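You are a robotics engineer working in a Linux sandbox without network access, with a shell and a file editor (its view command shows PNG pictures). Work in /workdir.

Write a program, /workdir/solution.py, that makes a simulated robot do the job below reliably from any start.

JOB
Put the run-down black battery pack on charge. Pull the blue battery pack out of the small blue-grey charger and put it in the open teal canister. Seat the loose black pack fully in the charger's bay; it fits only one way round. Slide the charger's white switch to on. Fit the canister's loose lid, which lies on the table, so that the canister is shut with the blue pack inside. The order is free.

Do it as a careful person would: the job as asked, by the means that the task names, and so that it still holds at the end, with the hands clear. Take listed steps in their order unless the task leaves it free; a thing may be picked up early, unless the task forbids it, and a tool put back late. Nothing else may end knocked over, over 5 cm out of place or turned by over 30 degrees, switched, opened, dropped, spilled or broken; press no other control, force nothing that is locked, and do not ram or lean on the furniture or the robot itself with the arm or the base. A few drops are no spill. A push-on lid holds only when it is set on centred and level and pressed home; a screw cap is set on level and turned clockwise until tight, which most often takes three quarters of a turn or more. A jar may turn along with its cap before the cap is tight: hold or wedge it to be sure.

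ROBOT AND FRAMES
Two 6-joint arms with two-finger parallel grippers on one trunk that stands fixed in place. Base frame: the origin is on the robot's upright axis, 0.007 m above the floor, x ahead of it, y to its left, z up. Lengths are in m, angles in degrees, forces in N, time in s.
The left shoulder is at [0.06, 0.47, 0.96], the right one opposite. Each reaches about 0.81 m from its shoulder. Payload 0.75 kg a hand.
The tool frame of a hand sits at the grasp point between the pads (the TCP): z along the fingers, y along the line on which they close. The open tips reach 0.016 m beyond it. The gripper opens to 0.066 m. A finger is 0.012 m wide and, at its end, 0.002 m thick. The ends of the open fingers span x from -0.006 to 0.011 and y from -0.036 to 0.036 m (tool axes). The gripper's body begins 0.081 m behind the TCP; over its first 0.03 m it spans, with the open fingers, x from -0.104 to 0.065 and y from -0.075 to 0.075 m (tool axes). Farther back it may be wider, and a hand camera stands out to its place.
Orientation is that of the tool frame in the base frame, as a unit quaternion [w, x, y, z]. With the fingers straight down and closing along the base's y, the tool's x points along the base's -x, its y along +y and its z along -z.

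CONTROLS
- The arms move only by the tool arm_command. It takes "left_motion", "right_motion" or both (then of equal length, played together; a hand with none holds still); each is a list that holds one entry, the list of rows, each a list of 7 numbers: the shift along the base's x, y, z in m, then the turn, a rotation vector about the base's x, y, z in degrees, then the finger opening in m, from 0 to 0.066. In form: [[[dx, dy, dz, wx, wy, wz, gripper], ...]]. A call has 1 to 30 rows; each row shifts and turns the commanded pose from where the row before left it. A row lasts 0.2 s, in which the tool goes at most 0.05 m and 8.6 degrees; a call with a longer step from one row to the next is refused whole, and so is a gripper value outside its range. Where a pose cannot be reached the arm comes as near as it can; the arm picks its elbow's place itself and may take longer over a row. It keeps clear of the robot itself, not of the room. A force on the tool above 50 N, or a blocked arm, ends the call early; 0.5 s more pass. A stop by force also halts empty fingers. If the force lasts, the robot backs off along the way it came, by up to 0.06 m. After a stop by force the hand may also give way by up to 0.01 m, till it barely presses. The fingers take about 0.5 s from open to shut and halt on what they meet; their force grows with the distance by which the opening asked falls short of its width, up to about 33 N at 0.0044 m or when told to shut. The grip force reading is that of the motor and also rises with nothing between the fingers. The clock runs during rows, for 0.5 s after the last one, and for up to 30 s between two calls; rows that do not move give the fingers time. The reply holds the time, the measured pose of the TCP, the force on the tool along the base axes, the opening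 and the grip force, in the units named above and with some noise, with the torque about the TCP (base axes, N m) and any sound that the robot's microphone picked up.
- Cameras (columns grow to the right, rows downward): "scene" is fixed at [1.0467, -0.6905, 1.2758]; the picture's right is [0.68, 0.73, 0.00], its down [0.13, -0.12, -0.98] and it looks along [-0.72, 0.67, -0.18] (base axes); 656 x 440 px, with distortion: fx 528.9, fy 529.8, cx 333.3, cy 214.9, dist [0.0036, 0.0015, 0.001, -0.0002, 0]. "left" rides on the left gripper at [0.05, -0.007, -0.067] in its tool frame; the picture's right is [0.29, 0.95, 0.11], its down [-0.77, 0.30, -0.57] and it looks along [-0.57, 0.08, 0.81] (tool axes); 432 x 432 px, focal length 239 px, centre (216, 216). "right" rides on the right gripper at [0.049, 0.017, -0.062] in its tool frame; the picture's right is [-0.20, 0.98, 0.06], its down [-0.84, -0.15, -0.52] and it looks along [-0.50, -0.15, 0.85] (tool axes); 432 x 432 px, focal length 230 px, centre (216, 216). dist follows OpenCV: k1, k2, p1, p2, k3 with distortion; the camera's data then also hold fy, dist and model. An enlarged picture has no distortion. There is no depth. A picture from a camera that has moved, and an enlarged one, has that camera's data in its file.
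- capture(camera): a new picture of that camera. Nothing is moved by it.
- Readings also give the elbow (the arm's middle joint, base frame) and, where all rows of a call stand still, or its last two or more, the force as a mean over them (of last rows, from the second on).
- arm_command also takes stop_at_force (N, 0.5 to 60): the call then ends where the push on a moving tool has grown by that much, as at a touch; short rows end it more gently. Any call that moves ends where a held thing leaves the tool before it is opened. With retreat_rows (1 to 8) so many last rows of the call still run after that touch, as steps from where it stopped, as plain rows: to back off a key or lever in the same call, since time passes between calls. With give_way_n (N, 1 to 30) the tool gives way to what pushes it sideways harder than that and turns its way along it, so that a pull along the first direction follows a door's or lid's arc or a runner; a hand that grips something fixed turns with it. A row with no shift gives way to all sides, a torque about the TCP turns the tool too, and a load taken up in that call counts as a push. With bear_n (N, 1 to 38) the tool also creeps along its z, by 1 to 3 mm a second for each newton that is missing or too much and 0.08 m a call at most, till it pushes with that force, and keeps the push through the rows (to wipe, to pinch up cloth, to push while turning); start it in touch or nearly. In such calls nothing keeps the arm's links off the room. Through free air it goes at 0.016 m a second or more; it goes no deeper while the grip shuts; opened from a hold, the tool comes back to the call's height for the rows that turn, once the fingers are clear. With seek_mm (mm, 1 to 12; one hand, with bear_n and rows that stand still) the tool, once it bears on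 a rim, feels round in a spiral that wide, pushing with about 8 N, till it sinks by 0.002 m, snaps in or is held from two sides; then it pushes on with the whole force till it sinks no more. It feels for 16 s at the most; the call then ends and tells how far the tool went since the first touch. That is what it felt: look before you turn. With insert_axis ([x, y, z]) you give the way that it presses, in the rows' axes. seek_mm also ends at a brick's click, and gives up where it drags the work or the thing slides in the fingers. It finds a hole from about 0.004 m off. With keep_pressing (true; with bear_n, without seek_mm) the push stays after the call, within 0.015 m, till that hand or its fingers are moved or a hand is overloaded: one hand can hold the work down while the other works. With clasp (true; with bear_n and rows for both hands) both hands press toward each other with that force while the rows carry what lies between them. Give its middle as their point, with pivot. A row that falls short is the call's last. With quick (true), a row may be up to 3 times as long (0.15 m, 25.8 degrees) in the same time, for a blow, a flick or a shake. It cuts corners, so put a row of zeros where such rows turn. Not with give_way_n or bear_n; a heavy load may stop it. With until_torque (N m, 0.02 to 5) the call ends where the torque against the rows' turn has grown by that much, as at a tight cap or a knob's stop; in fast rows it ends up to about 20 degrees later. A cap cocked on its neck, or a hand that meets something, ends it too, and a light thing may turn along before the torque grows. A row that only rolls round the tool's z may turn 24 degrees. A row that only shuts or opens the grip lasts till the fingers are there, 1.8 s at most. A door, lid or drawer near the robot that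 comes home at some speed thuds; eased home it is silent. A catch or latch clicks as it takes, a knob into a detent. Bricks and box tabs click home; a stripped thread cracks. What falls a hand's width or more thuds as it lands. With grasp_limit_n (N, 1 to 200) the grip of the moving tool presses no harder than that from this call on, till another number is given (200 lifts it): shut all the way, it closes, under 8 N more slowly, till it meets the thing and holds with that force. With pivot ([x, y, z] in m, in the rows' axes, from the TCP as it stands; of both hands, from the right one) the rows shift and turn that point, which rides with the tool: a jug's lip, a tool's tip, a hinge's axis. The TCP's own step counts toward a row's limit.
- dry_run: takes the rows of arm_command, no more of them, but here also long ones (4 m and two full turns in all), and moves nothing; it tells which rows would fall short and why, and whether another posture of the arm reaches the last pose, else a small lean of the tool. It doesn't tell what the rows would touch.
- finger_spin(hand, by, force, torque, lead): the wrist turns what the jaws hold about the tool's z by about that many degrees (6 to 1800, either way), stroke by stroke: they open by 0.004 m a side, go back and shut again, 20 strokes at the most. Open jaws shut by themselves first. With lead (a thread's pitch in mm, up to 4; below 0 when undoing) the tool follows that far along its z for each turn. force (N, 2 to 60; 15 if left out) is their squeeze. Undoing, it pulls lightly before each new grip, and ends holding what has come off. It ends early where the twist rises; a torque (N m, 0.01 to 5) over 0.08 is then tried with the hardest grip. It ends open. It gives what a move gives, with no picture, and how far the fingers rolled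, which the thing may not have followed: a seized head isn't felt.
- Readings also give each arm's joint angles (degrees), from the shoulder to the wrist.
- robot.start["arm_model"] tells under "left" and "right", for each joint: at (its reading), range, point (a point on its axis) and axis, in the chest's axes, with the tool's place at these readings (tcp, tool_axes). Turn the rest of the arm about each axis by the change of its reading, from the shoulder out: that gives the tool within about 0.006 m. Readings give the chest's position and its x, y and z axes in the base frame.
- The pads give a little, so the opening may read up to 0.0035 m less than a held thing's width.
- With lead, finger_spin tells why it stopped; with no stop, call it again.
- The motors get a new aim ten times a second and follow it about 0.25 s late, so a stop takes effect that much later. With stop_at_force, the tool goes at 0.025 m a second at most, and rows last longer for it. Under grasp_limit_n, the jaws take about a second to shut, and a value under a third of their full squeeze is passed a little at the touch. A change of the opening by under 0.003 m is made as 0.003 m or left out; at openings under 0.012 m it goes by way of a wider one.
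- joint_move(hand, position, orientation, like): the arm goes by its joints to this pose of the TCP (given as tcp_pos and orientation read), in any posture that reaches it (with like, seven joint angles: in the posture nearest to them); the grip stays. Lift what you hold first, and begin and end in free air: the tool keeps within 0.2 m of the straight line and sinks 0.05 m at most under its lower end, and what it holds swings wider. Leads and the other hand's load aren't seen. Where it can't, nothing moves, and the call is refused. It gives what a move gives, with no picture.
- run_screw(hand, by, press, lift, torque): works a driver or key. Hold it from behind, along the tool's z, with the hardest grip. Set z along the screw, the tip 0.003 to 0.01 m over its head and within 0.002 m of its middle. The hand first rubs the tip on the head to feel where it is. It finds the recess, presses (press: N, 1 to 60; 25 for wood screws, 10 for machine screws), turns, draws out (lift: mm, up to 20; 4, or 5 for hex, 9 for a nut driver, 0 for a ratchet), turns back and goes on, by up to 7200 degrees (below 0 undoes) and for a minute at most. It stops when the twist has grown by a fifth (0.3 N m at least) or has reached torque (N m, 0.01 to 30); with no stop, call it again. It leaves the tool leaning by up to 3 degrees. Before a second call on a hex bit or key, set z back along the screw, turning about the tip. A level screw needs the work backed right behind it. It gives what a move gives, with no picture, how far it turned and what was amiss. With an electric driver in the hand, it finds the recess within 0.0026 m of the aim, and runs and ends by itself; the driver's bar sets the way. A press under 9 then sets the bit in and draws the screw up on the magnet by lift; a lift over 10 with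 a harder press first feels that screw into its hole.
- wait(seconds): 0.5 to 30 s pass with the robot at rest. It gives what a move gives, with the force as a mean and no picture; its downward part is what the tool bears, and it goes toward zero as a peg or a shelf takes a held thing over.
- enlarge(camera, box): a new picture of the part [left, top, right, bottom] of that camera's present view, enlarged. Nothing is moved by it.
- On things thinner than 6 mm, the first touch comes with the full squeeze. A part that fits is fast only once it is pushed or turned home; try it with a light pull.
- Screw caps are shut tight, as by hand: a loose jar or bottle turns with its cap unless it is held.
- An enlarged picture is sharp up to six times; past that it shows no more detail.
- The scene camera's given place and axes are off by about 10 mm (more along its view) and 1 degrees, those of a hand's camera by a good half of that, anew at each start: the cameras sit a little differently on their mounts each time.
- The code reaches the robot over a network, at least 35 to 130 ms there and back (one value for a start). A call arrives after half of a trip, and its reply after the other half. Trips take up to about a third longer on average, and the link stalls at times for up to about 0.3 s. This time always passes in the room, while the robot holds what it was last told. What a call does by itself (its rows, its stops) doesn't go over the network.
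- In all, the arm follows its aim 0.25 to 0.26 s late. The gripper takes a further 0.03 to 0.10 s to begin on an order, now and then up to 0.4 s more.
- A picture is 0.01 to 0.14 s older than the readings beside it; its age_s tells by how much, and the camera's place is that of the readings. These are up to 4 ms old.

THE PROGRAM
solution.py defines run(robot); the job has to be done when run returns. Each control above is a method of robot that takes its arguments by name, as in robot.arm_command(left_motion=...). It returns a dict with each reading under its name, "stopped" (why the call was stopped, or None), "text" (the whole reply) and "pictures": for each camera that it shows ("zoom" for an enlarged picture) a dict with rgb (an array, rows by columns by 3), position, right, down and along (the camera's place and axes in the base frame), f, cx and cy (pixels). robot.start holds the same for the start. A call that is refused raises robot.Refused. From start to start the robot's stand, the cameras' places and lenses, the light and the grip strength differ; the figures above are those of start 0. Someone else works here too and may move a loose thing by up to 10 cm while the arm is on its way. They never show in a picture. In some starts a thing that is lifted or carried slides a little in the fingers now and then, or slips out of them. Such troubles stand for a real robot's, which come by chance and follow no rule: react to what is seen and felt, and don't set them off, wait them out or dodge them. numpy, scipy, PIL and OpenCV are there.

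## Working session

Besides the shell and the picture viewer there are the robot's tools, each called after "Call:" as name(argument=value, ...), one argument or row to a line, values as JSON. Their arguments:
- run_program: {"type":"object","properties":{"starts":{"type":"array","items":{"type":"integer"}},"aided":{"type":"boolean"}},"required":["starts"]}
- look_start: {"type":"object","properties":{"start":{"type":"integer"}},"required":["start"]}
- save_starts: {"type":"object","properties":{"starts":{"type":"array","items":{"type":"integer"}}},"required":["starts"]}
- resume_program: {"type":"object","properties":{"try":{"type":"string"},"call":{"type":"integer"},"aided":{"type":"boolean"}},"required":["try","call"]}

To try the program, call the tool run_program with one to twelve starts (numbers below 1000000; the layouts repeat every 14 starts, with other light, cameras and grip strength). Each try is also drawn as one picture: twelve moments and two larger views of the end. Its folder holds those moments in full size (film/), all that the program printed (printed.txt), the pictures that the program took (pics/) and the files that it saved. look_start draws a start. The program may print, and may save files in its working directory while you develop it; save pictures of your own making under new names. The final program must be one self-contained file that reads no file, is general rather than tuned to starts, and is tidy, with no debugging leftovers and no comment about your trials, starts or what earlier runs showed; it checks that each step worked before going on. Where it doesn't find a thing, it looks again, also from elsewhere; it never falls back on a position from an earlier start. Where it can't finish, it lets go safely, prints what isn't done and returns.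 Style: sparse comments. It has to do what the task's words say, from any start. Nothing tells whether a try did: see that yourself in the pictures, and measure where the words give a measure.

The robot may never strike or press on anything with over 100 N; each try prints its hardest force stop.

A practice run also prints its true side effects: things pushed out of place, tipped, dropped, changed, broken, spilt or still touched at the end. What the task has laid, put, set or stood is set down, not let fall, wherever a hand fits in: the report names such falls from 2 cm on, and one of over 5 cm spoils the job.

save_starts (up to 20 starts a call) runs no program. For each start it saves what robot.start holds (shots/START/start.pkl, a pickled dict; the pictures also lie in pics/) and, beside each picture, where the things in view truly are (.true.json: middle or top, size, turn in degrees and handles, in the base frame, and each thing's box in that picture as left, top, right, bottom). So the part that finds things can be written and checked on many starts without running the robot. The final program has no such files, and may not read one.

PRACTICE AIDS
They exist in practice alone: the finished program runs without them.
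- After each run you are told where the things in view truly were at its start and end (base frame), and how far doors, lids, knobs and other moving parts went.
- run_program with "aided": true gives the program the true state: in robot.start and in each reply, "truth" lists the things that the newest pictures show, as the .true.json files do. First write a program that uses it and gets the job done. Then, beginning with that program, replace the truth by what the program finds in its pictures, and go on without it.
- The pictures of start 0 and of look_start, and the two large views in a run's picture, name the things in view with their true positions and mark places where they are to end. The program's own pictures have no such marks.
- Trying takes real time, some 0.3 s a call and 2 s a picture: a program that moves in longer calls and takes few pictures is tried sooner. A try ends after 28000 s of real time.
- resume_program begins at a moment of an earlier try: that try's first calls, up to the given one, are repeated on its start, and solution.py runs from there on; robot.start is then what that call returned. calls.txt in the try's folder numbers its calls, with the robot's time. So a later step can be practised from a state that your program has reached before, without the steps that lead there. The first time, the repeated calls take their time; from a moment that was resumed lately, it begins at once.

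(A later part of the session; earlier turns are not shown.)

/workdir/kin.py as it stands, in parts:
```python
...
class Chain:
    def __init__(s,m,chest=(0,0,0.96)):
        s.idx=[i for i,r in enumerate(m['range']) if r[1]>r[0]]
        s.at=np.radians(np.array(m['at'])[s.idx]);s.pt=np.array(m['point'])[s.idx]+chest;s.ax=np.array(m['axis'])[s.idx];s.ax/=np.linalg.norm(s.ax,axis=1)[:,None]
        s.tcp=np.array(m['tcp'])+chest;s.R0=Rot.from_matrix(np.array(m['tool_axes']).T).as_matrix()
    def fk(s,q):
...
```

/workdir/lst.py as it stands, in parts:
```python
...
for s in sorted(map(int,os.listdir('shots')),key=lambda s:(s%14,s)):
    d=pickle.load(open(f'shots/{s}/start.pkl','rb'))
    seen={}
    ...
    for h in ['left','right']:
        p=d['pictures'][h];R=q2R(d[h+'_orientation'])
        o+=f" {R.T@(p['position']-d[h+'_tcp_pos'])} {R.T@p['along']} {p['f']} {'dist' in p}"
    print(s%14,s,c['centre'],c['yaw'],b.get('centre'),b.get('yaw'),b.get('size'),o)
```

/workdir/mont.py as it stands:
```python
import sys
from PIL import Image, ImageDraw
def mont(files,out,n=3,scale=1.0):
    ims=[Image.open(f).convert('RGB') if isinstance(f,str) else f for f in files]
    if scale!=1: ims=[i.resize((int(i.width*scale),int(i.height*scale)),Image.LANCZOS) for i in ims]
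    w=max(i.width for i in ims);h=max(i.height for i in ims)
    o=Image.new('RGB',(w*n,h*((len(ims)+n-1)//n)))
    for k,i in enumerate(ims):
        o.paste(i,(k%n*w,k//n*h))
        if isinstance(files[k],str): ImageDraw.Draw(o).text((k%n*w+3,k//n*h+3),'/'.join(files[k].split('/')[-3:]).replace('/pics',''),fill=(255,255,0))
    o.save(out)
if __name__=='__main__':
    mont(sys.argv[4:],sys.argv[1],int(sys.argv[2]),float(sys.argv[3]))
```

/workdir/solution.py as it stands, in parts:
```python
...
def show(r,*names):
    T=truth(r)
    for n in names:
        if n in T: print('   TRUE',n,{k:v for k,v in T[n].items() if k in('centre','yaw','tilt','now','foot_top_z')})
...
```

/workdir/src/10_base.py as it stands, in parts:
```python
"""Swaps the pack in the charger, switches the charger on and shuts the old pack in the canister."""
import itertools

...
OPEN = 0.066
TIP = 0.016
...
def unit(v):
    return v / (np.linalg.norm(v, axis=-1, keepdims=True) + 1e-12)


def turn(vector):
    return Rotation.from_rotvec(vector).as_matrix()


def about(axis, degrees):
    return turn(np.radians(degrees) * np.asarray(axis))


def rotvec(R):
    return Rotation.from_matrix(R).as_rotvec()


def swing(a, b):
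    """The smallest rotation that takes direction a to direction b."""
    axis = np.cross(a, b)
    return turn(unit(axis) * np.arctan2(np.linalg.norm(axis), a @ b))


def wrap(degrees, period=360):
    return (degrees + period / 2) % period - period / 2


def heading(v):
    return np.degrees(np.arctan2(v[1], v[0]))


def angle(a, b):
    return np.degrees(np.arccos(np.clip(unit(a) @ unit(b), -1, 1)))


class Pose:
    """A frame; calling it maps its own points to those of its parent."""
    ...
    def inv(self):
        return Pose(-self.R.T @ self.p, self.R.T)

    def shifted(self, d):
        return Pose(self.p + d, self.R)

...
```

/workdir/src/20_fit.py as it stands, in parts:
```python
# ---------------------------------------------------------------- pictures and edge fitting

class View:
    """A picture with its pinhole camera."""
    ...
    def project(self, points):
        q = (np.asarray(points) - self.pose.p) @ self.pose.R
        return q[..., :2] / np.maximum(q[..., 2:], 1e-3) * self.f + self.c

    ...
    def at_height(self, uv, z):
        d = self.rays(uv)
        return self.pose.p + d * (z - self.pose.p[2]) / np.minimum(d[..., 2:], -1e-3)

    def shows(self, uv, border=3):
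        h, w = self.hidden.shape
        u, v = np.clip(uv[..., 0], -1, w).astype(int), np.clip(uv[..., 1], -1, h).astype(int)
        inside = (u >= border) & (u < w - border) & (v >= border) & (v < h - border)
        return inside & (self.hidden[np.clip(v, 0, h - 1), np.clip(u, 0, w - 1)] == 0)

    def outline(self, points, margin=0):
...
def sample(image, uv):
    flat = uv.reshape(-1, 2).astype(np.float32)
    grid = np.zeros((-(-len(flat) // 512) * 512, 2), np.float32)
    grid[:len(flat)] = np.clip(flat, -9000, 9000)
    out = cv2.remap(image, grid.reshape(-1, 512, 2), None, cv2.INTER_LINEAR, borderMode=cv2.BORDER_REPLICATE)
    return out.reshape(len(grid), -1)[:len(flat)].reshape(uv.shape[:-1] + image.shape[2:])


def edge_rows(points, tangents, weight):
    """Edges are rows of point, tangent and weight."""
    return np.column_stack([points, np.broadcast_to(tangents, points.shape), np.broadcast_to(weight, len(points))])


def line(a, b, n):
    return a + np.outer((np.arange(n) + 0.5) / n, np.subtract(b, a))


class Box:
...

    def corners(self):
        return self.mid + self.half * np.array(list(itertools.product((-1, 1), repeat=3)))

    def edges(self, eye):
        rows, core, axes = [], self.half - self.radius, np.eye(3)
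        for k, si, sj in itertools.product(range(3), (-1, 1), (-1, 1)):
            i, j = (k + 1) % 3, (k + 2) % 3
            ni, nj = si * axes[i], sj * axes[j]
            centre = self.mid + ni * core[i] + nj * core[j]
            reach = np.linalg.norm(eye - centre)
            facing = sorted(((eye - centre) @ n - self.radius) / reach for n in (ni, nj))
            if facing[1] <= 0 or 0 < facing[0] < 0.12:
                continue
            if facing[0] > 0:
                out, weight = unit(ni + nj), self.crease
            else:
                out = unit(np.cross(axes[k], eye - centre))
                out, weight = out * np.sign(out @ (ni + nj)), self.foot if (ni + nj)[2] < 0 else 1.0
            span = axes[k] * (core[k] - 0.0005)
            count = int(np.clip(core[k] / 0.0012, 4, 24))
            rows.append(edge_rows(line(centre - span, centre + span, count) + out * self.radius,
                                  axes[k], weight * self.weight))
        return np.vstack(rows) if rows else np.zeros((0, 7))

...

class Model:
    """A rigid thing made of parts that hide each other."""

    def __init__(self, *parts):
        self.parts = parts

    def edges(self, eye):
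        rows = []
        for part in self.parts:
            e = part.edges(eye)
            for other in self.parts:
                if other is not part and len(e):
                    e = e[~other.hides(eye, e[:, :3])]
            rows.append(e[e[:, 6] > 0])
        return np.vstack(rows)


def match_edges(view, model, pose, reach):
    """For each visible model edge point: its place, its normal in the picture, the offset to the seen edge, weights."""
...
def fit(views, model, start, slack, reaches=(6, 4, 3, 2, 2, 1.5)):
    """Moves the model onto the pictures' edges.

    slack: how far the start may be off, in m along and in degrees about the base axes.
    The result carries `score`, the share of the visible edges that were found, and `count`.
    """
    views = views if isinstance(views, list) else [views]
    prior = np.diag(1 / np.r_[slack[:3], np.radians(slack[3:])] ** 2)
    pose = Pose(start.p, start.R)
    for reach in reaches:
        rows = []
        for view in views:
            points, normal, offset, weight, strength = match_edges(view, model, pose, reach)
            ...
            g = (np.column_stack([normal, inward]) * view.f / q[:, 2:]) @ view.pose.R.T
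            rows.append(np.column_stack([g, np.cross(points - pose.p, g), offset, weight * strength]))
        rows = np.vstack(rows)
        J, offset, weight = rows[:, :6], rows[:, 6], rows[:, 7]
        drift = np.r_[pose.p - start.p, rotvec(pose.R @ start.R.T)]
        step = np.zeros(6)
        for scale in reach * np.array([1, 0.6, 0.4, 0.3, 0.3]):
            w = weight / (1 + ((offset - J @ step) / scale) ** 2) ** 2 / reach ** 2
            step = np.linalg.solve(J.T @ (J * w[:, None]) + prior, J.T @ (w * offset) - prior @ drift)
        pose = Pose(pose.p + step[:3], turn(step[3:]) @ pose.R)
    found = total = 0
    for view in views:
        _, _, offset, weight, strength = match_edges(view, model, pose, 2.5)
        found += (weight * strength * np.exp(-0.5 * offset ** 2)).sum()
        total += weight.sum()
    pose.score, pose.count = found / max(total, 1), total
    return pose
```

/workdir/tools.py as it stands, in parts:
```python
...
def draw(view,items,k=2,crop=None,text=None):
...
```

```bash
cd /workdir; cat >> src/20_fit.py <<'E'
def search(view, model, centre, level, radius, yaws, keep=3):
    """Likely level poses of a model round `centre`, from a template of its edges `level` above its origin."""
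    z = centre[2] + level
    height = view.pose.p[2] - z
    if height < 0.02:
        return []
    cell = max(1.5 * np.linalg.norm(view.pose.p - [centre[0], centre[1], z]) / view.f, radius / 170)
    templates = []
    for yaw in yaws:
        pose = Pose(centre, about(Z, yaw))
        e = model.edges(pose.inv()(view.pose.p))
        e = e[np.abs(e[:, 2] - level) < max(0.003, 2 * cell * height / radius)]
        a, b = (view.at_height(view.project(pose(e[:, :3] + k * e[:, 3:6])), z) for k in (0, 1e-4))
        templates.append(((a - centre)[:, :2] / cell, 2 * np.arctan2((a - b)[:, 0], (b - a)[:, 1]), e[:, 6]))
    arm = int(min(max(np.abs(t[0]).max(initial=1) for t in templates), 250)) + 2
    reach = int(radius / cell) + 1
    axis = np.arange(-arm - reach, arm + reach + 1) * cell
    gx, gy = np.meshgrid(axis + centre[0], axis + centre[1])
    uv = view.project(np.dstack([gx, gy, np.full_like(gx, z)]))
    flat = sample(view.tone, uv)
    dx, dy = (cv2.Sobel(flat, cv2.CV_32F, *order) / 8 for order in ((1, 0), (0, 1)))
    energy = (dx * dx + dy * dy).sum(2)
    field = np.dstack([(dx * dx - dy * dy).sum(2), 2 * (dx * dy).sum(2)]) * (view.shows(uv) / (energy + 60))[..., None]
    scores = []
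    for spots, phase, weight in templates:
        kernel = np.zeros((2 * arm + 1, 2 * arm + 1, 2), np.float32)
        u, v = np.clip(spots.round().astype(int) + arm, 0, 2 * arm).T
        np.add.at(kernel, (v, u), np.column_stack([np.cos(phase), np.sin(phase)]) * weight[:, None])
        scores.append(cv2.matchTemplate(field.astype(np.float32), kernel, cv2.TM_CCORR) / max(weight.sum(), 1))
    best, which, found = np.max(scores, 0), np.argmax(scores, 0), []
    while len(found) < keep and best.max() > 0.12:
        v, u = np.unravel_index(best.argmax(), best.shape)
        found.append(Pose(centre + np.array([u - reach, v - reach, 0]) * cell, about(Z, yaws[which[v, u]])))
        cv2.circle(best, (int(u), int(v)), int(np.clip(radius / 6, 0.003, 0.012) / cell) + 1, 0, -1)
    return found


E
cat > t2.py <<'E'
from tools import *
from scipy.optimize import least_squares
def q2R(q): return Rotation.from_quat([q[1],q[2],q[3],q[0]]).as_matrix()
P0=dict(xu=.005,su=.315,xl=-.005,sl=.315,sp=.085,spl=.085,t0=.002,ts=.44,xo=.005,so=.315,zt=.016,y0=0.)
class F:
    def __init__(s,P,o=.066): s.P=P;s.o=o
    def edges(s,eye):
        P=s.P;rows=[]
        for sg in (-1,1):
            y=s.o/2+P['y0']
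            for a,d,L in (([P['xu'],y,P['zt']],[P['su'],P['sp'],-1],.04),([P['xl'],y,P['zt']],[-P['sl'],P['spl'],-1],.04),([P['xo'],y+P['t0'],P['zt']],[P['so'],P['ts'],-1],.03),([P['xl'],y,P['zt']],[1,0,0],P['xu']-P['xl'])):
                a=np.array(a)*[1,sg,1];d=np.array(d)*[1,sg,1]
                rows.append(edge_rows(line(a+d*.001,a+d*(L-.001),20 if L>.02 else 8),unit(d),1))
        return np.vstack(rows)
if __name__=='__main__':
    V=[]
    for s in sorted(map(int,os.listdir('shots'))):
        d=pickle.load(open(f'shots/{s}/start.pkl','rb'))
        for h in ('left','right'):
            v=View(d['pictures'][h]);v.pose=Pose(d[h+'_tcp_pos'],q2R(d[h+'_orientation'])).inv()@v.pose;V.append(v)
    ims=[];PS=[]
    for v in V[:12]:
        c=[fit(v,F(P0),Pose(np.array(o)*.004),[.004]*3+[.6]*3,(12,8,6,4,3,2,2)) for o in itertools.product((-1,1),repeat=3)]
        f=max(c,key=lambda f:f.score)
        ims.append(draw(v,[(F(P0),f)],2,text='%.2f %s'%(f.score,(f.p*1e3).round(1))).crop((0,200,864,760)));print(f.score,f.p,np.degrees(rotvec(f.R)))
    mont(ims[:4],'pics/a.png',2)
E
python3 t2.py
```

```text
0.5395201984970969 [ 0.005  -0.0032 -0.0032] [-0.154   0.0418  0.0646]
0.5446449534777209 [ 0.0068  0.0015 -0.0033] [-0.0792  0.2706  0.1721]
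0.5444064923194386 [0.0077 0.0031 0.0029] [-0.2484  0.0898  0.203 ]
0.5278523395556578 [-0.0036 -0.0017  0.0043] [ 0.054  -0.1009 -0.0247]
0.5968161763235457 [0.0021 0.001  0.0054] [-0.215  -0.1084  0.0901]
0.4538585530775452 [-0.0038 -0.0039 -0.0055] [ 0.0319 -0.1224  0.0129]
0.5484917806557859 [-0.002  -0.0054 -0.0019] [-0.2253 -0.0221  0.1573]
0.44633059908246164 [0.0013 0.0049 0.0019] [-0.0081 -0.0247 -0.0082]
0.4775406401806954 [ 0.0055 -0.0049  0.0009] [ 0.0087  0.1615 -0.0213]
0.5455584034667986 [0.0054 0.0061 0.0005] [ 0.1749 -0.0092 -0.213 ]
0.5246181292852241 [ 0.0034 -0.0045  0.0014] [-0.0657  0.0149 -0.0035]
0.5433295191787764 [-0.0017  0.0004  0.0061] [ 0.1483  0.195  -0.0849]
```

View /workdir/pics/a.png

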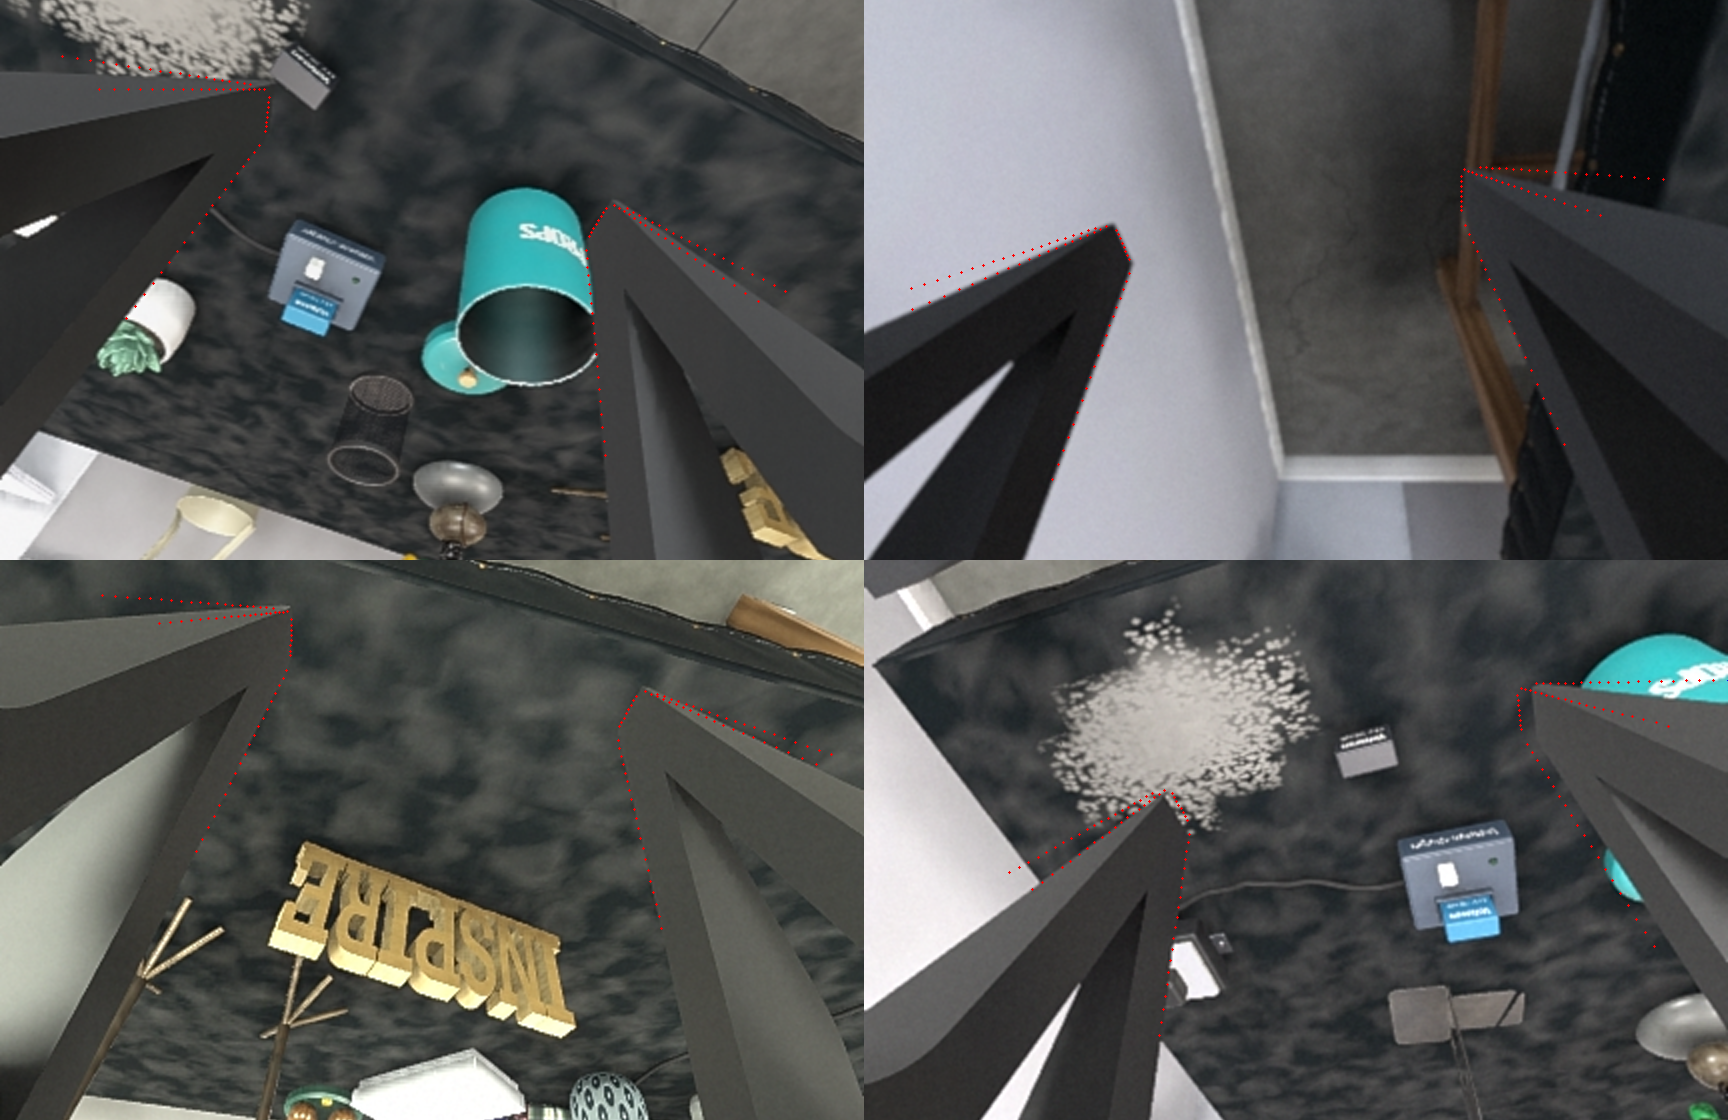

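```bash
cd /workdir; cat > t3.py <<'E'
from tools import *
def q2R(q): return Rotation.from_quat([q[1],q[2],q[3],q[0]]).as_matrix()
P=dict(xu=.005,su=.25,sl=.315,sp=.085,t0=.0015,ts=.44,xh=0.0,dh=.017,hu=.25,hl=.315)
SG=dict(xu=.001,su=.03,sl=.03,sp=.02,t0=.001,ts=.05,xh=.001,dh=.002,hu=.05,hl=.05)
class F:
    def __init__(s,P,o=.066): s.P=P;s.o=o;s.e=s.mk()
    def edges(s,eye): return s.e
    def mk(s):
        P=s.P;rows=[];zt=.016;xl=-.005
        for sg in (-1,1):
            y=s.o/2
            hole=[P['xh'],y+P['sp']*P['dh'],zt-P['dh']]
            for a,d,L in (([P['xu'],y,zt],[P['su'],P['sp'],-1],.04),([xl,y,zt],[-P['sl'],P['sp'],-1],.05),([P['xu'],y+P['t0'],zt],[P['su'],P['ts'],-1],.033),([xl,y,zt],[1,0,0],P['xu']-xl),(hole,[P['hu'],P['sp'],-1],.025),(hole,[-P['hl'],P['sp'],-1],.03)):
                a=np.array(a)*[1,sg,1];d=np.array(d)*[1,sg,1]
                rows.append(edge_rows(line(a+d*.001,a+d*(L-.001),20 if L>.02 else 8),unit(d),1))
        return np.vstack(rows)
V=[]
for s in sorted(map(int,os.listdir('shots'))):
    d=pickle.load(open(f'shots/{s}/start.pkl','rb'))
    for h in ('left','right'):
        v=View(d['pictures'][h]);v.pose=Pose(d[h+'_tcp_pos'],q2R(d[h+'_orientation'])).inv()@v.pose;V.append(v)
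def init(v,M):
    c=[fit(v,M,Pose(np.array(o)*.004+[.002,0,0]),[.005]*3+[.6]*3,(14,10,6,4,3,2,2)) for o in itertools.product((-1,1),repeat=3)]
    return max(c,key=lambda f:f.score)
keys=list(P)
for outer in range(3):
  PS=[init(v,F(P)) for v in V]
  for reach in (6,4,3,2,2):
    H=np.diag([1/SG[k]**2 for k in keys]);g=np.zeros(len(keys));M=F(P)
    dM=[(F({**P,k:P[k]+SG[k]*.01}).e-M.e)[:,:3]/(SG[k]*.01) for k in keys]
    thr=np.median([p.score for p in PS])
    for v,p in zip(V,PS):
        if p.score<thr: continue
        ok=v.shows(v.project(p(M.e[:,:3])))
        pts,n,off,w,st=match_edges(v,M,p,reach);w=w*st/(1+(off/(.4*reach))**2)**2
        q=(pts-v.pose.p)@v.pose.R;G=(np.column_stack([n,-(n*q[:,:2]).sum(1)/q[:,2]])*v.f/q[:,2:])@v.pose.R.T
        A=np.column_stack([G,np.cross(pts-p.p,G)]);B=np.column_stack([(G*d[ok]).sum(1) for d in dM])
        pr=np.diag([1/.005**2]*3+[1/.01**2]*3)
        AA=np.linalg.inv(A.T@(A*w[:,None])+pr);AB=A.T@(B*w[:,None]);ga=A.T@(w*off)-pr@np.r_[0,0,0,rotvec(p.R)]
        H+=B.T@(B*w[:,None])-AB.T@AA@AB;g+=B.T@(w*off)-AB.T@AA@ga
    for k,d in zip(keys,np.linalg.solve(H,g)): P[k]+=d
    PS=[fit(v,F(P),Pose(p.p),[.005]*3+[.6]*3,(4,3,2,2,1.5)) for v,p in zip(V,PS)]
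  print({k:round(float(v),4) for k,v in P.items()},np.percentile([p.score for p in PS],[0,5,25,50,90]))
A=np.array([np.r_[p.p*1e3,np.degrees(rotvec(p.R))] for p in PS if p.score>.45]);print(len(A),A.mean(0),A.std(0),A.min(0),A.max(0))
E
time python3 t3.py
```

```text
{'xu': 0.0051, 'su': 0.2067, 'sl': 0.3232, 'sp': 0.0812, 't0': 0.0017, 'ts': 0.4167, 'xh': -0.0008, 'dh': 0.0184, 'hu': 0.2124, 'hl': 0.3319} [0.2978 0.3928 0.5153 0.8484 0.9297]
{'xu': 0.0051, 'su': 0.2084, 'sl': 0.3209, 'sp': 0.0804, 't0': 0.0017, 'ts': 0.4146, 'xh': -0.0007, 'dh': 0.0184, 'hu': 0.2141, 'hl': 0.3291} [0.3383 0.4377 0.5387 0.8626 0.9361]
{'xu': 0.0051, 'su': 0.2078, 'sl': 0.3211, 'sp': 0.0805, 't0': 0.0017, 'ts': 0.415, 'xh': -0.0007, 'dh': 0.0184, 'hu': 0.2137, 'hl': 0.3296} [0.3387 0.4381 0.5446 0.8657 0.9363]
73 [ 1.4326  0.1601  0.0445 -0.0017 -0.0149 -0.0246] [3.91   3.2605 5.9994 0.4389 0.2332 0.2469] [ -5.6638  -6.8343 -10.579   -1.0674  -0.6743  -0.6052] [ 8.9239  5.9946 15.2985  1.0432  0.4462  0.4718]
real	0m23.624s
user	0m23.609s
sys	0m0.196s
```

```bash
cd /workdir; python3 - <<'E'
s=open('src/20_fit.py').read()
s=s.replace('''class Model:
''','''class Round:
    """An upright convex solid of revolution, given as (radius, height) pairs and seen from above."""

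    def __init__(self, profile, weight=1.0, count=72):
        self.r, self.z = np.array(profile).T
        phi = np.linspace(0, 2 * np.pi, count, endpoint=False)
        self.out, self.weight = np.column_stack([np.cos(phi), np.sin(phi), 0 * phi]), weight

    def ring(self, r, z):
        return self.out * np.reshape(r, (-1, 1)) + Z * np.reshape(z, (-1, 1))

    def corners(self):
        return np.vstack([self.ring(r, z) for r, z in zip(self.r, self.z)])

    def edges(self, eye):
        k = np.argmax(np.arctan2(self.r - (self.out @ eye)[:, None], eye[2] - self.z), 1)
        return edge_rows(self.ring(self.r[k], self.z[k]), np.cross(Z, self.out), self.weight)

    def hides(self, eye, points):
        t = (self.z[:, None] - eye[2]) / (points[:, 2] - eye[2] + 1e-9)
        crossing = eye[:2] + t[..., None] * (points - eye)[:, :2]
        return ((t > 0) & (t < 0.985) & (np.linalg.norm(crossing, axis=2) < self.r[:, None] + 0.001)).any(0)


class Tube(Round):
    """An open cylinder: its rim, and the foot and flanks where they show."""

    def edges(self, eye):
        r, height, away = self.r[-1], self.z[-1], np.linalg.norm(eye[:2])
        tangents = np.cross(Z, self.out)
        rows = [edge_rows(self.ring(r, height), tangents, 1.0),
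                edge_rows(self.ring(r, 0.002), tangents, 1.0)[self.out @ eye > r + 0.01]]
        if away > r + 0.02:
            for side in (-1, 1):
                foot = about(Z, heading(eye) + side * np.degrees(np.arccos(r / away))) @ X * r
                rows.append(edge_rows(line(foot + 0.005 * Z, foot + 0.85 * height * Z, 20), Z, 1.0))
        return np.vstack(rows)


class Model:
''')
s=s.replace('''    def edges(self, eye):
        rows = []
        for part in self.parts:''','''    def corners(self):
        return np.vstack([part.corners() for part in self.parts])

    def edges(self, eye):
        rows = []
        for part in self.parts:''')
s=s.replace('''            step = np.linalg.solve(J.T @ (J * w[:, None]) + prior, J.T @ (w * offset) - prior @ drift)
''','''            spread = np.linalg.inv(J.T @ (J * w[:, None]) + prior)
            step = spread @ (J.T @ (w * offset) - prior @ drift)
''').replace("pose.score, pose.count = found / max(total, 1), total","pose.score, pose.count, pose.spread = found / max(total, 1), total, spread").replace("that were found, and `count`.","that were found, their `count`,\n    and the covariance `spread`.")
s=s.replace('''def search(''','''def edge_field(tone):
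    """Saturated edge strength as a vector at twice the gradient's angle."""
    dx, dy = (cv2.Sobel(tone, cv2.CV_32F, *order) / 8 for order in ((1, 0), (0, 1)))
    energy = (dx * dx + dy * dy).sum(2)
    return np.dstack([(dx * dx - dy * dy).sum(2), 2 * (dx * dy).sum(2)]) / (energy + 60)[..., None]


def search(''')
a=s.index('    flat = sample(view.tone, uv)\n');b=s.index('    scores = []\n')
s=s[:a]+'    field = edge_field(sample(view.tone, uv)) * view.shows(uv)[..., None]\n'+s[b:]
open('src/20_fit.py','w').write(s)
E
cat > src/30_hand.py <<'E'
# ---------------------------------------------------------------- the arms

class Fingers:
    """The fingers' edges and volume in the tool frame."""

    # start (x, y from the pad, distance from the tip), direction, length
    LINES = [((0.0065, 0, 0), (0.208, 0.08, 1), 0.04), ((-0.0036, 0, 0), (-0.321, 0.08, 1), 0.05),
             ((0.0065, 0.0017, 0), (0.208, 0.415, 1), 0.033), ((-0.0036, 0, 0), (1, 0, 0), 0.01),
             ((0.0007, 0.0015, 0.0184), (0.214, 0.08, 1), 0.025), ((0.0007, 0.0015, 0.0184), (-0.33, 0.08, 1), 0.03)]
    # distance from the tip, x from and to, y from and to
    SECTIONS = [(0, -0.0036, 0.0065, 0, 0.002), (0.045, -0.018, 0.016, 0.0036, 0.02), (0.065, -0.025, 0.029, 0.005, 0.026)]

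    def __init__(self, opening):
        self.tip = np.array([0, opening / 2, -TIP])

    def edges(self, eye):
        rows = []
        for side, (start, way, length) in itertools.product((-1, 1), self.LINES):
            a, d = (self.tip + start) * [1, side, -1], np.multiply(way, [1, side, -1])
            rows.append(edge_rows(line(a + 0.001 * d, a + (length - 0.001) * d, 20 if length > 0.02 else 8), unit(d), 1.0))
        return np.vstack(rows)

    def pieces(self):
        for side, pair in itertools.product((-1, 1), zip(self.SECTIONS, self.SECTIONS[1:])):
            yield (self.tip + [(x, y, s[0]) for s in pair for x in s[1:3] for y in s[3:]]) * [1, side, -1]


def locate_fingers(views, opening):
    """Where the fingers truly are in the tool frame as it is read; the views are given in that frame."""
    fingers = Fingers(opening)
    e = fingers.edges(None)[::3]
    field = cv2.GaussianBlur(sum(edge_field(view.tone) for view in views), (0, 0), 2)
    axis = np.arange(-0.012, 0.0121, 0.001)
    shifts = np.array(list(itertools.product(axis, axis, 1.5 * axis))) @ views[0].pose.R.T
    d = views[0].project(e[:, :3] + 1e-4 * e[:, 3:6]) - views[0].project(e[:, :3])
    phase = 2 * np.arctan2(-d[:, 0], d[:, 1])
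    seen = sample(field, views[0].project(shifts[:, None] + e[:, :3]))
    score = seen[..., 0] @ np.cos(phase) + seen[..., 1] @ np.sin(phase)
    fits = []
    for _ in range(4):
        shift = shifts[score.argmax()]
        fits.append(fit(views, fingers, Pose(shift), [0.005] * 3 + [0.5] * 3))
        score[np.linalg.norm(shifts - shift, axis=1) < 0.003] = -1
    return max(fits, key=lambda f: f.score)


def attitude(azimuth, lean, bank=0):
    """Fingers pointing down and out toward `azimuth`, the camera on their upper side."""
    return about(Z, azimuth) @ about(X, bank) @ about(Y, -lean) @ np.diag([1.0, -1, -1])


class Arm:
    FRICTION = np.radians([0.18, 1.1, 0.48, 0.2, 0.12, 0.15])  # lead of the command that a joint needs to move
    STIFFNESS = np.array([100, 265, 227, 25, 37, 10])  # N m / rad
    LEAST_BEND = np.radians(22)

    def __init__(self, robot, side):
        self.robot, self.side = robot, side
        model = robot.start["arm_model"][side]
        chest = Pose(robot.start["chest position"], np.transpose(robot.start["chest axes"]))
        self.joints = [i for i, (low, high) in enumerate(model["range"]) if high > low]
        self.zero = np.radians(model["at"])[self.joints]
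        self.limits = np.radians(model["range"])[self.joints] + np.radians([4, -4])
        self.limits[2, 0] = self.LEAST_BEND
        self.points = chest(model["point"])[self.joints]
        self.axes = unit(np.array(model["axis"])[self.joints]) @ chest.R.T
        self.skews = np.array([np.cross(np.eye(3), axis) for axis in self.axes])
        self.tool = chest @ Pose(model["tcp"], Rotation.from_matrix(np.transpose(model["tool_axes"])).as_matrix())
        self.shoulder = self.points[1]
        self.lead = np.zeros(6)
        self.asked = OPEN
        self.offsets, self.doubt = np.zeros(6), np.diag(np.radians([0.1, 1, 1, 2, 2, 2]) ** 2)
        self.mount = None
        self.heard = []
        self.take(robot.start)
        self.home = self.q
        self.finger_views = [self.in_tool_frame(robot.start["pictures"][side])]

    def take(self, reply):
        w, x, y, z = reply[f"{self.side}_orientation"]
        self.read = Pose(reply[f"{self.side}_tcp_pos"], Rotation.from_quat([x, y, z, w]).as_matrix())
        self.q = self.solve(self.read, np.radians(reply[f"{self.side}_joint angles"])[self.joints], true=False)
        self.force = np.array(reply[f"{self.side}_contact_force"])
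        self.opening = reply[f"{self.side}_opening"]
        self.heard += [text for text in reply["text"].split("\n") if text.startswith("heard")]

    def has_heard(self, sound):
        return any(sound in text for text in self.heard)

    def chain(self, q, true=True):
        """The tool's pose, its Jacobian and the joints' places. A true pose includes the learnt tilt error."""
        R, t, axes, points = np.eye(3), np.zeros(3), [], []
        for axis, point, K, a in zip(self.axes, self.points, self.skews, q - self.zero):
            axes.append(R @ axis)
            points.append(R @ point + t)
            R = R @ (np.eye(3) + np.sin(a) * K + (1 - np.cos(a)) * K @ K)
            t = points[-1] - R @ point
        tool, axes, points = Pose(t, R) @ self.tool, np.array(axes), np.array(points)
        if true:
            tool.R = turn(self.offsets @ axes) @ tool.R
        return tool, np.hstack([np.cross(axes, tool.p - points), axes]).T, points

    @property
    def pose(self):
        return self.chain(self.q)[0]

    def solve(self, target, q, true=True):
        q = q.copy()
        for _ in range(30):
            tool, J, _ = self.chain(q, true)
            error = np.r_[target.p - tool.p, rotvec(target.R @ tool.R.T)]
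            if np.abs(error).max() < 1e-5:
                break
            step = np.linalg.solve(J.T @ J + 1e-5 * np.eye(6), J.T @ error)
            q += step * min(1, 0.4 / np.abs(step).max())
            q[2] = max(q[2], 0.1)
        return q

    def posture(self, target):
        """Joint angles for a pose, with the elbow up and the wrist bent down, or None."""
        wrist = target.p - target.R[:, 2] * np.linalg.norm(self.tool.p - self.points[4])
        bearing = heading(wrist - self.shoulder) - heading(self.points[4] - self.shoulder)
        seed = np.r_[self.zero[0] + np.radians(bearing) * self.axes[0, 2], np.radians([20, 70, 0, 70, 0])]
        tool, J, _ = self.chain(seed)
        rest = target.R @ (swing(tool.R[:, 2], target.R[:, 2]) @ tool.R).T
        seed[5] = rotvec(rest) @ target.R[:, 2] * np.sign(J[3:, 5] @ tool.R[:, 2])
        q = self.solve(target, seed)
        q[5] = np.radians(wrap(np.degrees(q[5])))
        return q if self.allows(q) and np.linalg.norm(self.chain(q)[0].p - target.p) < 0.001 else None

    def allows(self, q, grace=0.0):
        return bool(np.all((q > self.limits[:, 0] - grace) & (q < self.limits[:, 1] + grace)))

    def straight(self, target, step, q=None):
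        q = self.q if q is None else q
        start = self.chain(q)[0]
        shift, spin = target.p - start.p, rotvec(target.R @ start.R.T)
        n = int(max(np.linalg.norm(shift) / step, np.linalg.norm(spin) / min(0.1, step * 12))) + 1
        path = []
        for s in np.arange(1, n + 1) / n:
            q = self.solve(Pose(start.p + s * shift, turn(s * spin) @ start.R), q)
            path.append(q)
        return path

    def sweep(self, a, b):
        """A path on which all joints turn evenly."""
        n = int(np.max(np.abs(b - a) / np.radians([3.5, 4, 5, 7, 7, 7.5]))) + 1
        return [a + (b - a) * s for s in np.arange(1, n + 1) / n]

    def command(self, aims, openings, rest=1):
        """Takes the commanded pose through joint aims, the first of which stands for where it is now."""
        aims = np.array(aims)
        aims[:, 2] = np.maximum(aims[:, 2], np.radians(16))
        poses, rows = [self.chain(q, true=False)[0] for q in aims], []
        for a, b, opening in zip(poses, poses[1:], openings):
            shift, spin = b.p - a.p, np.degrees(rotvec(b.R @ a.R.T))
            n = int(max(np.linalg.norm(shift) / 0.048, np.linalg.norm(spin) / 8.3)) + 1
            rows += [np.r_[shift / n, spin / n, opening].tolist()] * n
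        self.asked = float(openings[-1])
        rows += [[0.0] * 6 + [self.asked]] * rest
        for i in range(0, len(rows), 30):
            reply = self.robot.arm_command(**{f"{self.side}_motion": [rows[i:i + 30]]})
            self.take(reply)
            if reply["stopped"] or "out of reach" in reply["text"]:
                self.lead = np.zeros(6)
                return False
        self.lead = aims[-1] - self.q
        return True

    def follow(self, path, opening=None, push=None, rest=1):
        """Runs a joint path, leading each joint by its friction, and by its give under the force `push`."""
        start, lead, turned = self.q, np.clip(self.lead, -self.FRICTION, self.FRICTION), self.q
        aims = [self.q + self.lead]
        for q in path:
            moving = np.abs(q - turned) > np.radians(0.04)
            lead = np.where(moving, np.sign(q - turned) * self.FRICTION, lead)
            turned = np.where(moving, q, turned)
            give = 0 if push is None else self.chain(q)[1][:3].T @ push / self.STIFFNESS
            aims.append(q + lead + give)
        openings = np.linspace(self.asked, self.asked if opening is None else opening, len(path) + 1)[1:]
        done = self.command(aims, openings, rest)
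        if done and push is None:
            slid = np.abs(self.q - start) > np.radians(0.2)
            near = np.abs(self.q - path[-1]) < np.radians(1.5)
            self.lead = np.where(slid & near, lead, self.lead)
        return done

    def move(self, target, step=0.02, **how):
        return self.follow(self.straight(target, step), **how)

    def settle(self, target, within=0.001, step=0.01):
        for _ in range(4):
            self.move(target, step)
            if np.linalg.norm(self.pose.p - target.p) < within and np.linalg.norm(rotvec(target.R @ self.pose.R.T)) < 0.012:
                break

    def grip(self, opening):
        self.command([self.q + self.lead] * 2, [opening])

    def in_tool_frame(self, picture):
        view = View(picture)
        view.pose = self.read.inv() @ view.pose
        return view

    def look(self):
        view = self.in_tool_frame(self.robot.capture(camera=self.side)["pictures"][self.side])
        if self.opening > OPEN - 0.001 and (len(self.finger_views) < 4 or self.mount_score < 0.6):
            self.finger_views.append(copy.copy(view))
            fingers = locate_fingers(self.finger_views[-4:], self.opening)
            self.mount, self.mount_score = fingers.inv(), fingers.score
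        view.on_tool = view.pose = self.mount @ view.pose
        view.hidden = np.max([view.outline(piece, 4) for piece in Fingers(self.opening).pieces()], 0)
        view.pose = self.pose @ view.on_tool
        return view

    def level(self, view, thing):
        """Learns the hand's tilt error from a thing known to stand level, and corrects the view and the thing."""
        before = self.pose
        A = self.chain(self.q)[1][3:5]
        noise = thing.spread[3:5, 3:5] + np.radians(0.25) ** 2 * np.eye(2)
        self.doubt += np.diag(np.radians([0, 0.15, 0.15, 0.15, 0.15, 0.1]) ** 2)
        gain = self.doubt @ A.T @ np.linalg.inv(A @ self.doubt @ A.T + noise)
        self.offsets += gain @ rotvec(swing(thing.R[:, 2], Z))[:2]
        self.doubt -= gain @ A @ self.doubt
        view.pose = self.pose @ view.on_tool
        return self.pose @ before.inv() @ thing


E
sed -i 's/^import itertools/import copy\nimport itertools/' src/10_base.py
cat > dev.py <<'E'


# ---- development hooks
import pickle as _pk, time as _time
np.set_printoptions(precision=4, suppress=True, linewidth=200)
_LOG = []; _ST = {'truth': {}, 't': 0}
def dbg(*a): print(f"[{_ST['t']:.0f}|{_ST.get('n',0)}]", *a)
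def true(name): return _ST['truth'].get(name)
def tshow(*names):
    for n in names:
        t = true(n)
        if t: dbg('  TRUE', n, t['centre'], t.get('yaw'), t.get('tilt'), t.get('now', ''))
class _R:
    def __init__(s, r): s.r = r; s.start = r.start; s.Refused = r.Refused; s.note(r.start)
    def note(s, x):
        for t in x.get('truth') or []: _ST['truth'][t['name']] = t
        _ST['t'] = x.get('t', _ST['t'])
    def __getattr__(s, k):
        def f(**kw):
            x = getattr(s.r, k)(**kw); _ST['n'] = _ST.get('n', 0) + 1; s.note(x)
            if k not in ('capture', 'enlarge'):
                extra = [l for l in x['text'].split('\n') if not l.startswith(('left_', 'right_', 'chest', 't:')) and 'joints allow' not in l]
                if extra or x['stopped']: dbg('  !!', x['stopped'], extra)
            else: _ST['pic'] = list(x['pictures'].values())[0]
            return x
        return f
_look = Arm.look
def _look2(s):
    v = _look(s); v.id = len(_LOG)
    _LOG.append(dict(pic=_ST['pic'], side=s.side, q=s.q, read=(s.read.p, s.read.R), tool=(s.pose.p, s.pose.R), cam=(v.pose.p, v.pose.R), opening=s.opening, truth=list(_ST['truth'].values()), t=_ST['t'], n=_ST['n'], fits=[]))
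    return v
Arm.look = _look2
_run = run
def run(robot):
    t0 = _time.process_time()
    try: _run(_R(robot))
    finally:
        _pk.dump(_LOG, open('log.pkl', 'wb')); dbg('cpu', round(_time.process_time() - t0, 1), 'pics', len(_LOG)); print('\n' * 40 + ' ' * 3000 + '.')
E
cat > main.py <<'E'
def run(robot):
    b=np.array(true('battery charger')['centre'])
    a=Arm(robot,'left' if b[1]>0 else 'right')
    k=np.array(true('black battery pack')['centre']);cn=np.array(true('canister')['centre'])
    for p,az,ln in (([0.42,b[1]+0.03,1.18],0,38),([0.5,b[1]+0.1,1.15],0,48),([0.36,b[1]-0.03,1.15],0,35),(k+[-.03,0,.1],0,30),(b+[-.05,0,.09],0,45),(cn+[-.05,0,.14],0,45),(cn+[.03,0,.14],None,52)):
        if az is None: az=heading(p-a.shoulder)+(15 if a.side=='left' else -15)
        T=Pose(p,attitude(az,ln));q=a.posture(T)
        if q is None: dbg('no',p);continue
        a.follow(a.sweep(a.q,q));dbg(((a.pose.p-T.p)*1e3).round(1),np.degrees(a.q-q).round(1));a.look()
        if ln==30:
            dbg('mount',a.mount.p,a.mount_score)
            rng=np.random.default_rng(0);E=[]
            for i in range(8):
                U=T.shifted(rng.uniform(-1,1,3)*(.015 if i<4 else .004));a.move(U,0.01);e=np.linalg.norm(a.pose.p-U.p);a.move(U,0.01);E+=[e,np.linalg.norm(a.pose.p-U.p)]
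            dbg((np.array(E)*1e3).round(1))
E
cat src/*.py main.py dev.py > solution.py; python3 -c "
exec(open('solution.py').read())
import pickle,time
class R: start=pickle.load(open('shots/1/start.pkl','rb'))
for s in ('left','right'):
  a=Arm(R,s);print(np.degrees(a.q))
  t=time.time();print(np.degrees(a.posture(Pose([.42,.2 if s=='left' else -.2,1.18],attitude(0,38)))),time.time()-t)
  t=time.time();f=locate_fingers(a.finger_views,.066);print(f.p,f.score,time.time()-t)
import os
S=[]
for n in os.listdir('shots'):
  R.start=pickle.load(open(f'shots/{n}/start.pkl','rb'))
  for s in ('left','right'):
    f=locate_fingers(Arm(R,s).finger_views,.066);S.append(np.r_[f.score,f.p*1e3,np.degrees(rotvec(f.R))])
S=np.array(S);print(np.sort(S[:,0])[:10],S.mean(0),S.std(0),np.abs(S).max(0))
"
```

```text
[ -0.0825 -19.3517  90.9934   0.1209 108.8654  -0.2004]
[  48.7556    2.0361   72.5561  -28.1162   79.4872 -132.5468] 0.0020334720611572266
[0.0068 0.003  0.003 ] 0.8768332280141967 0.1803734302520752
[ 48.7848  -1.9601  61.4365   0.0825 121.0344  48.6628]
[  48.7027    1.987    72.5762  -28.0832   79.4878 -132.6086] 0.0016999244689941406
[-0.0036 -0.0004 -0.0003] 0.9375124260424583 0.10694527626037598
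[0.7528 0.7875 0.8073 0.8109 0.812  0.8271 0.8288 0.8296 0.8389 0.8412] [ 0.8861  0.0438  0.0413  0.2571  0.0042  0.0024 -0.0111] [0.0404 4.9268 3.6694 5.938  0.4157 0.2224 0.247 ] [ 0.9586 12.8593 10.0213 15.2755  0.973   0.5879  0.5255]
```

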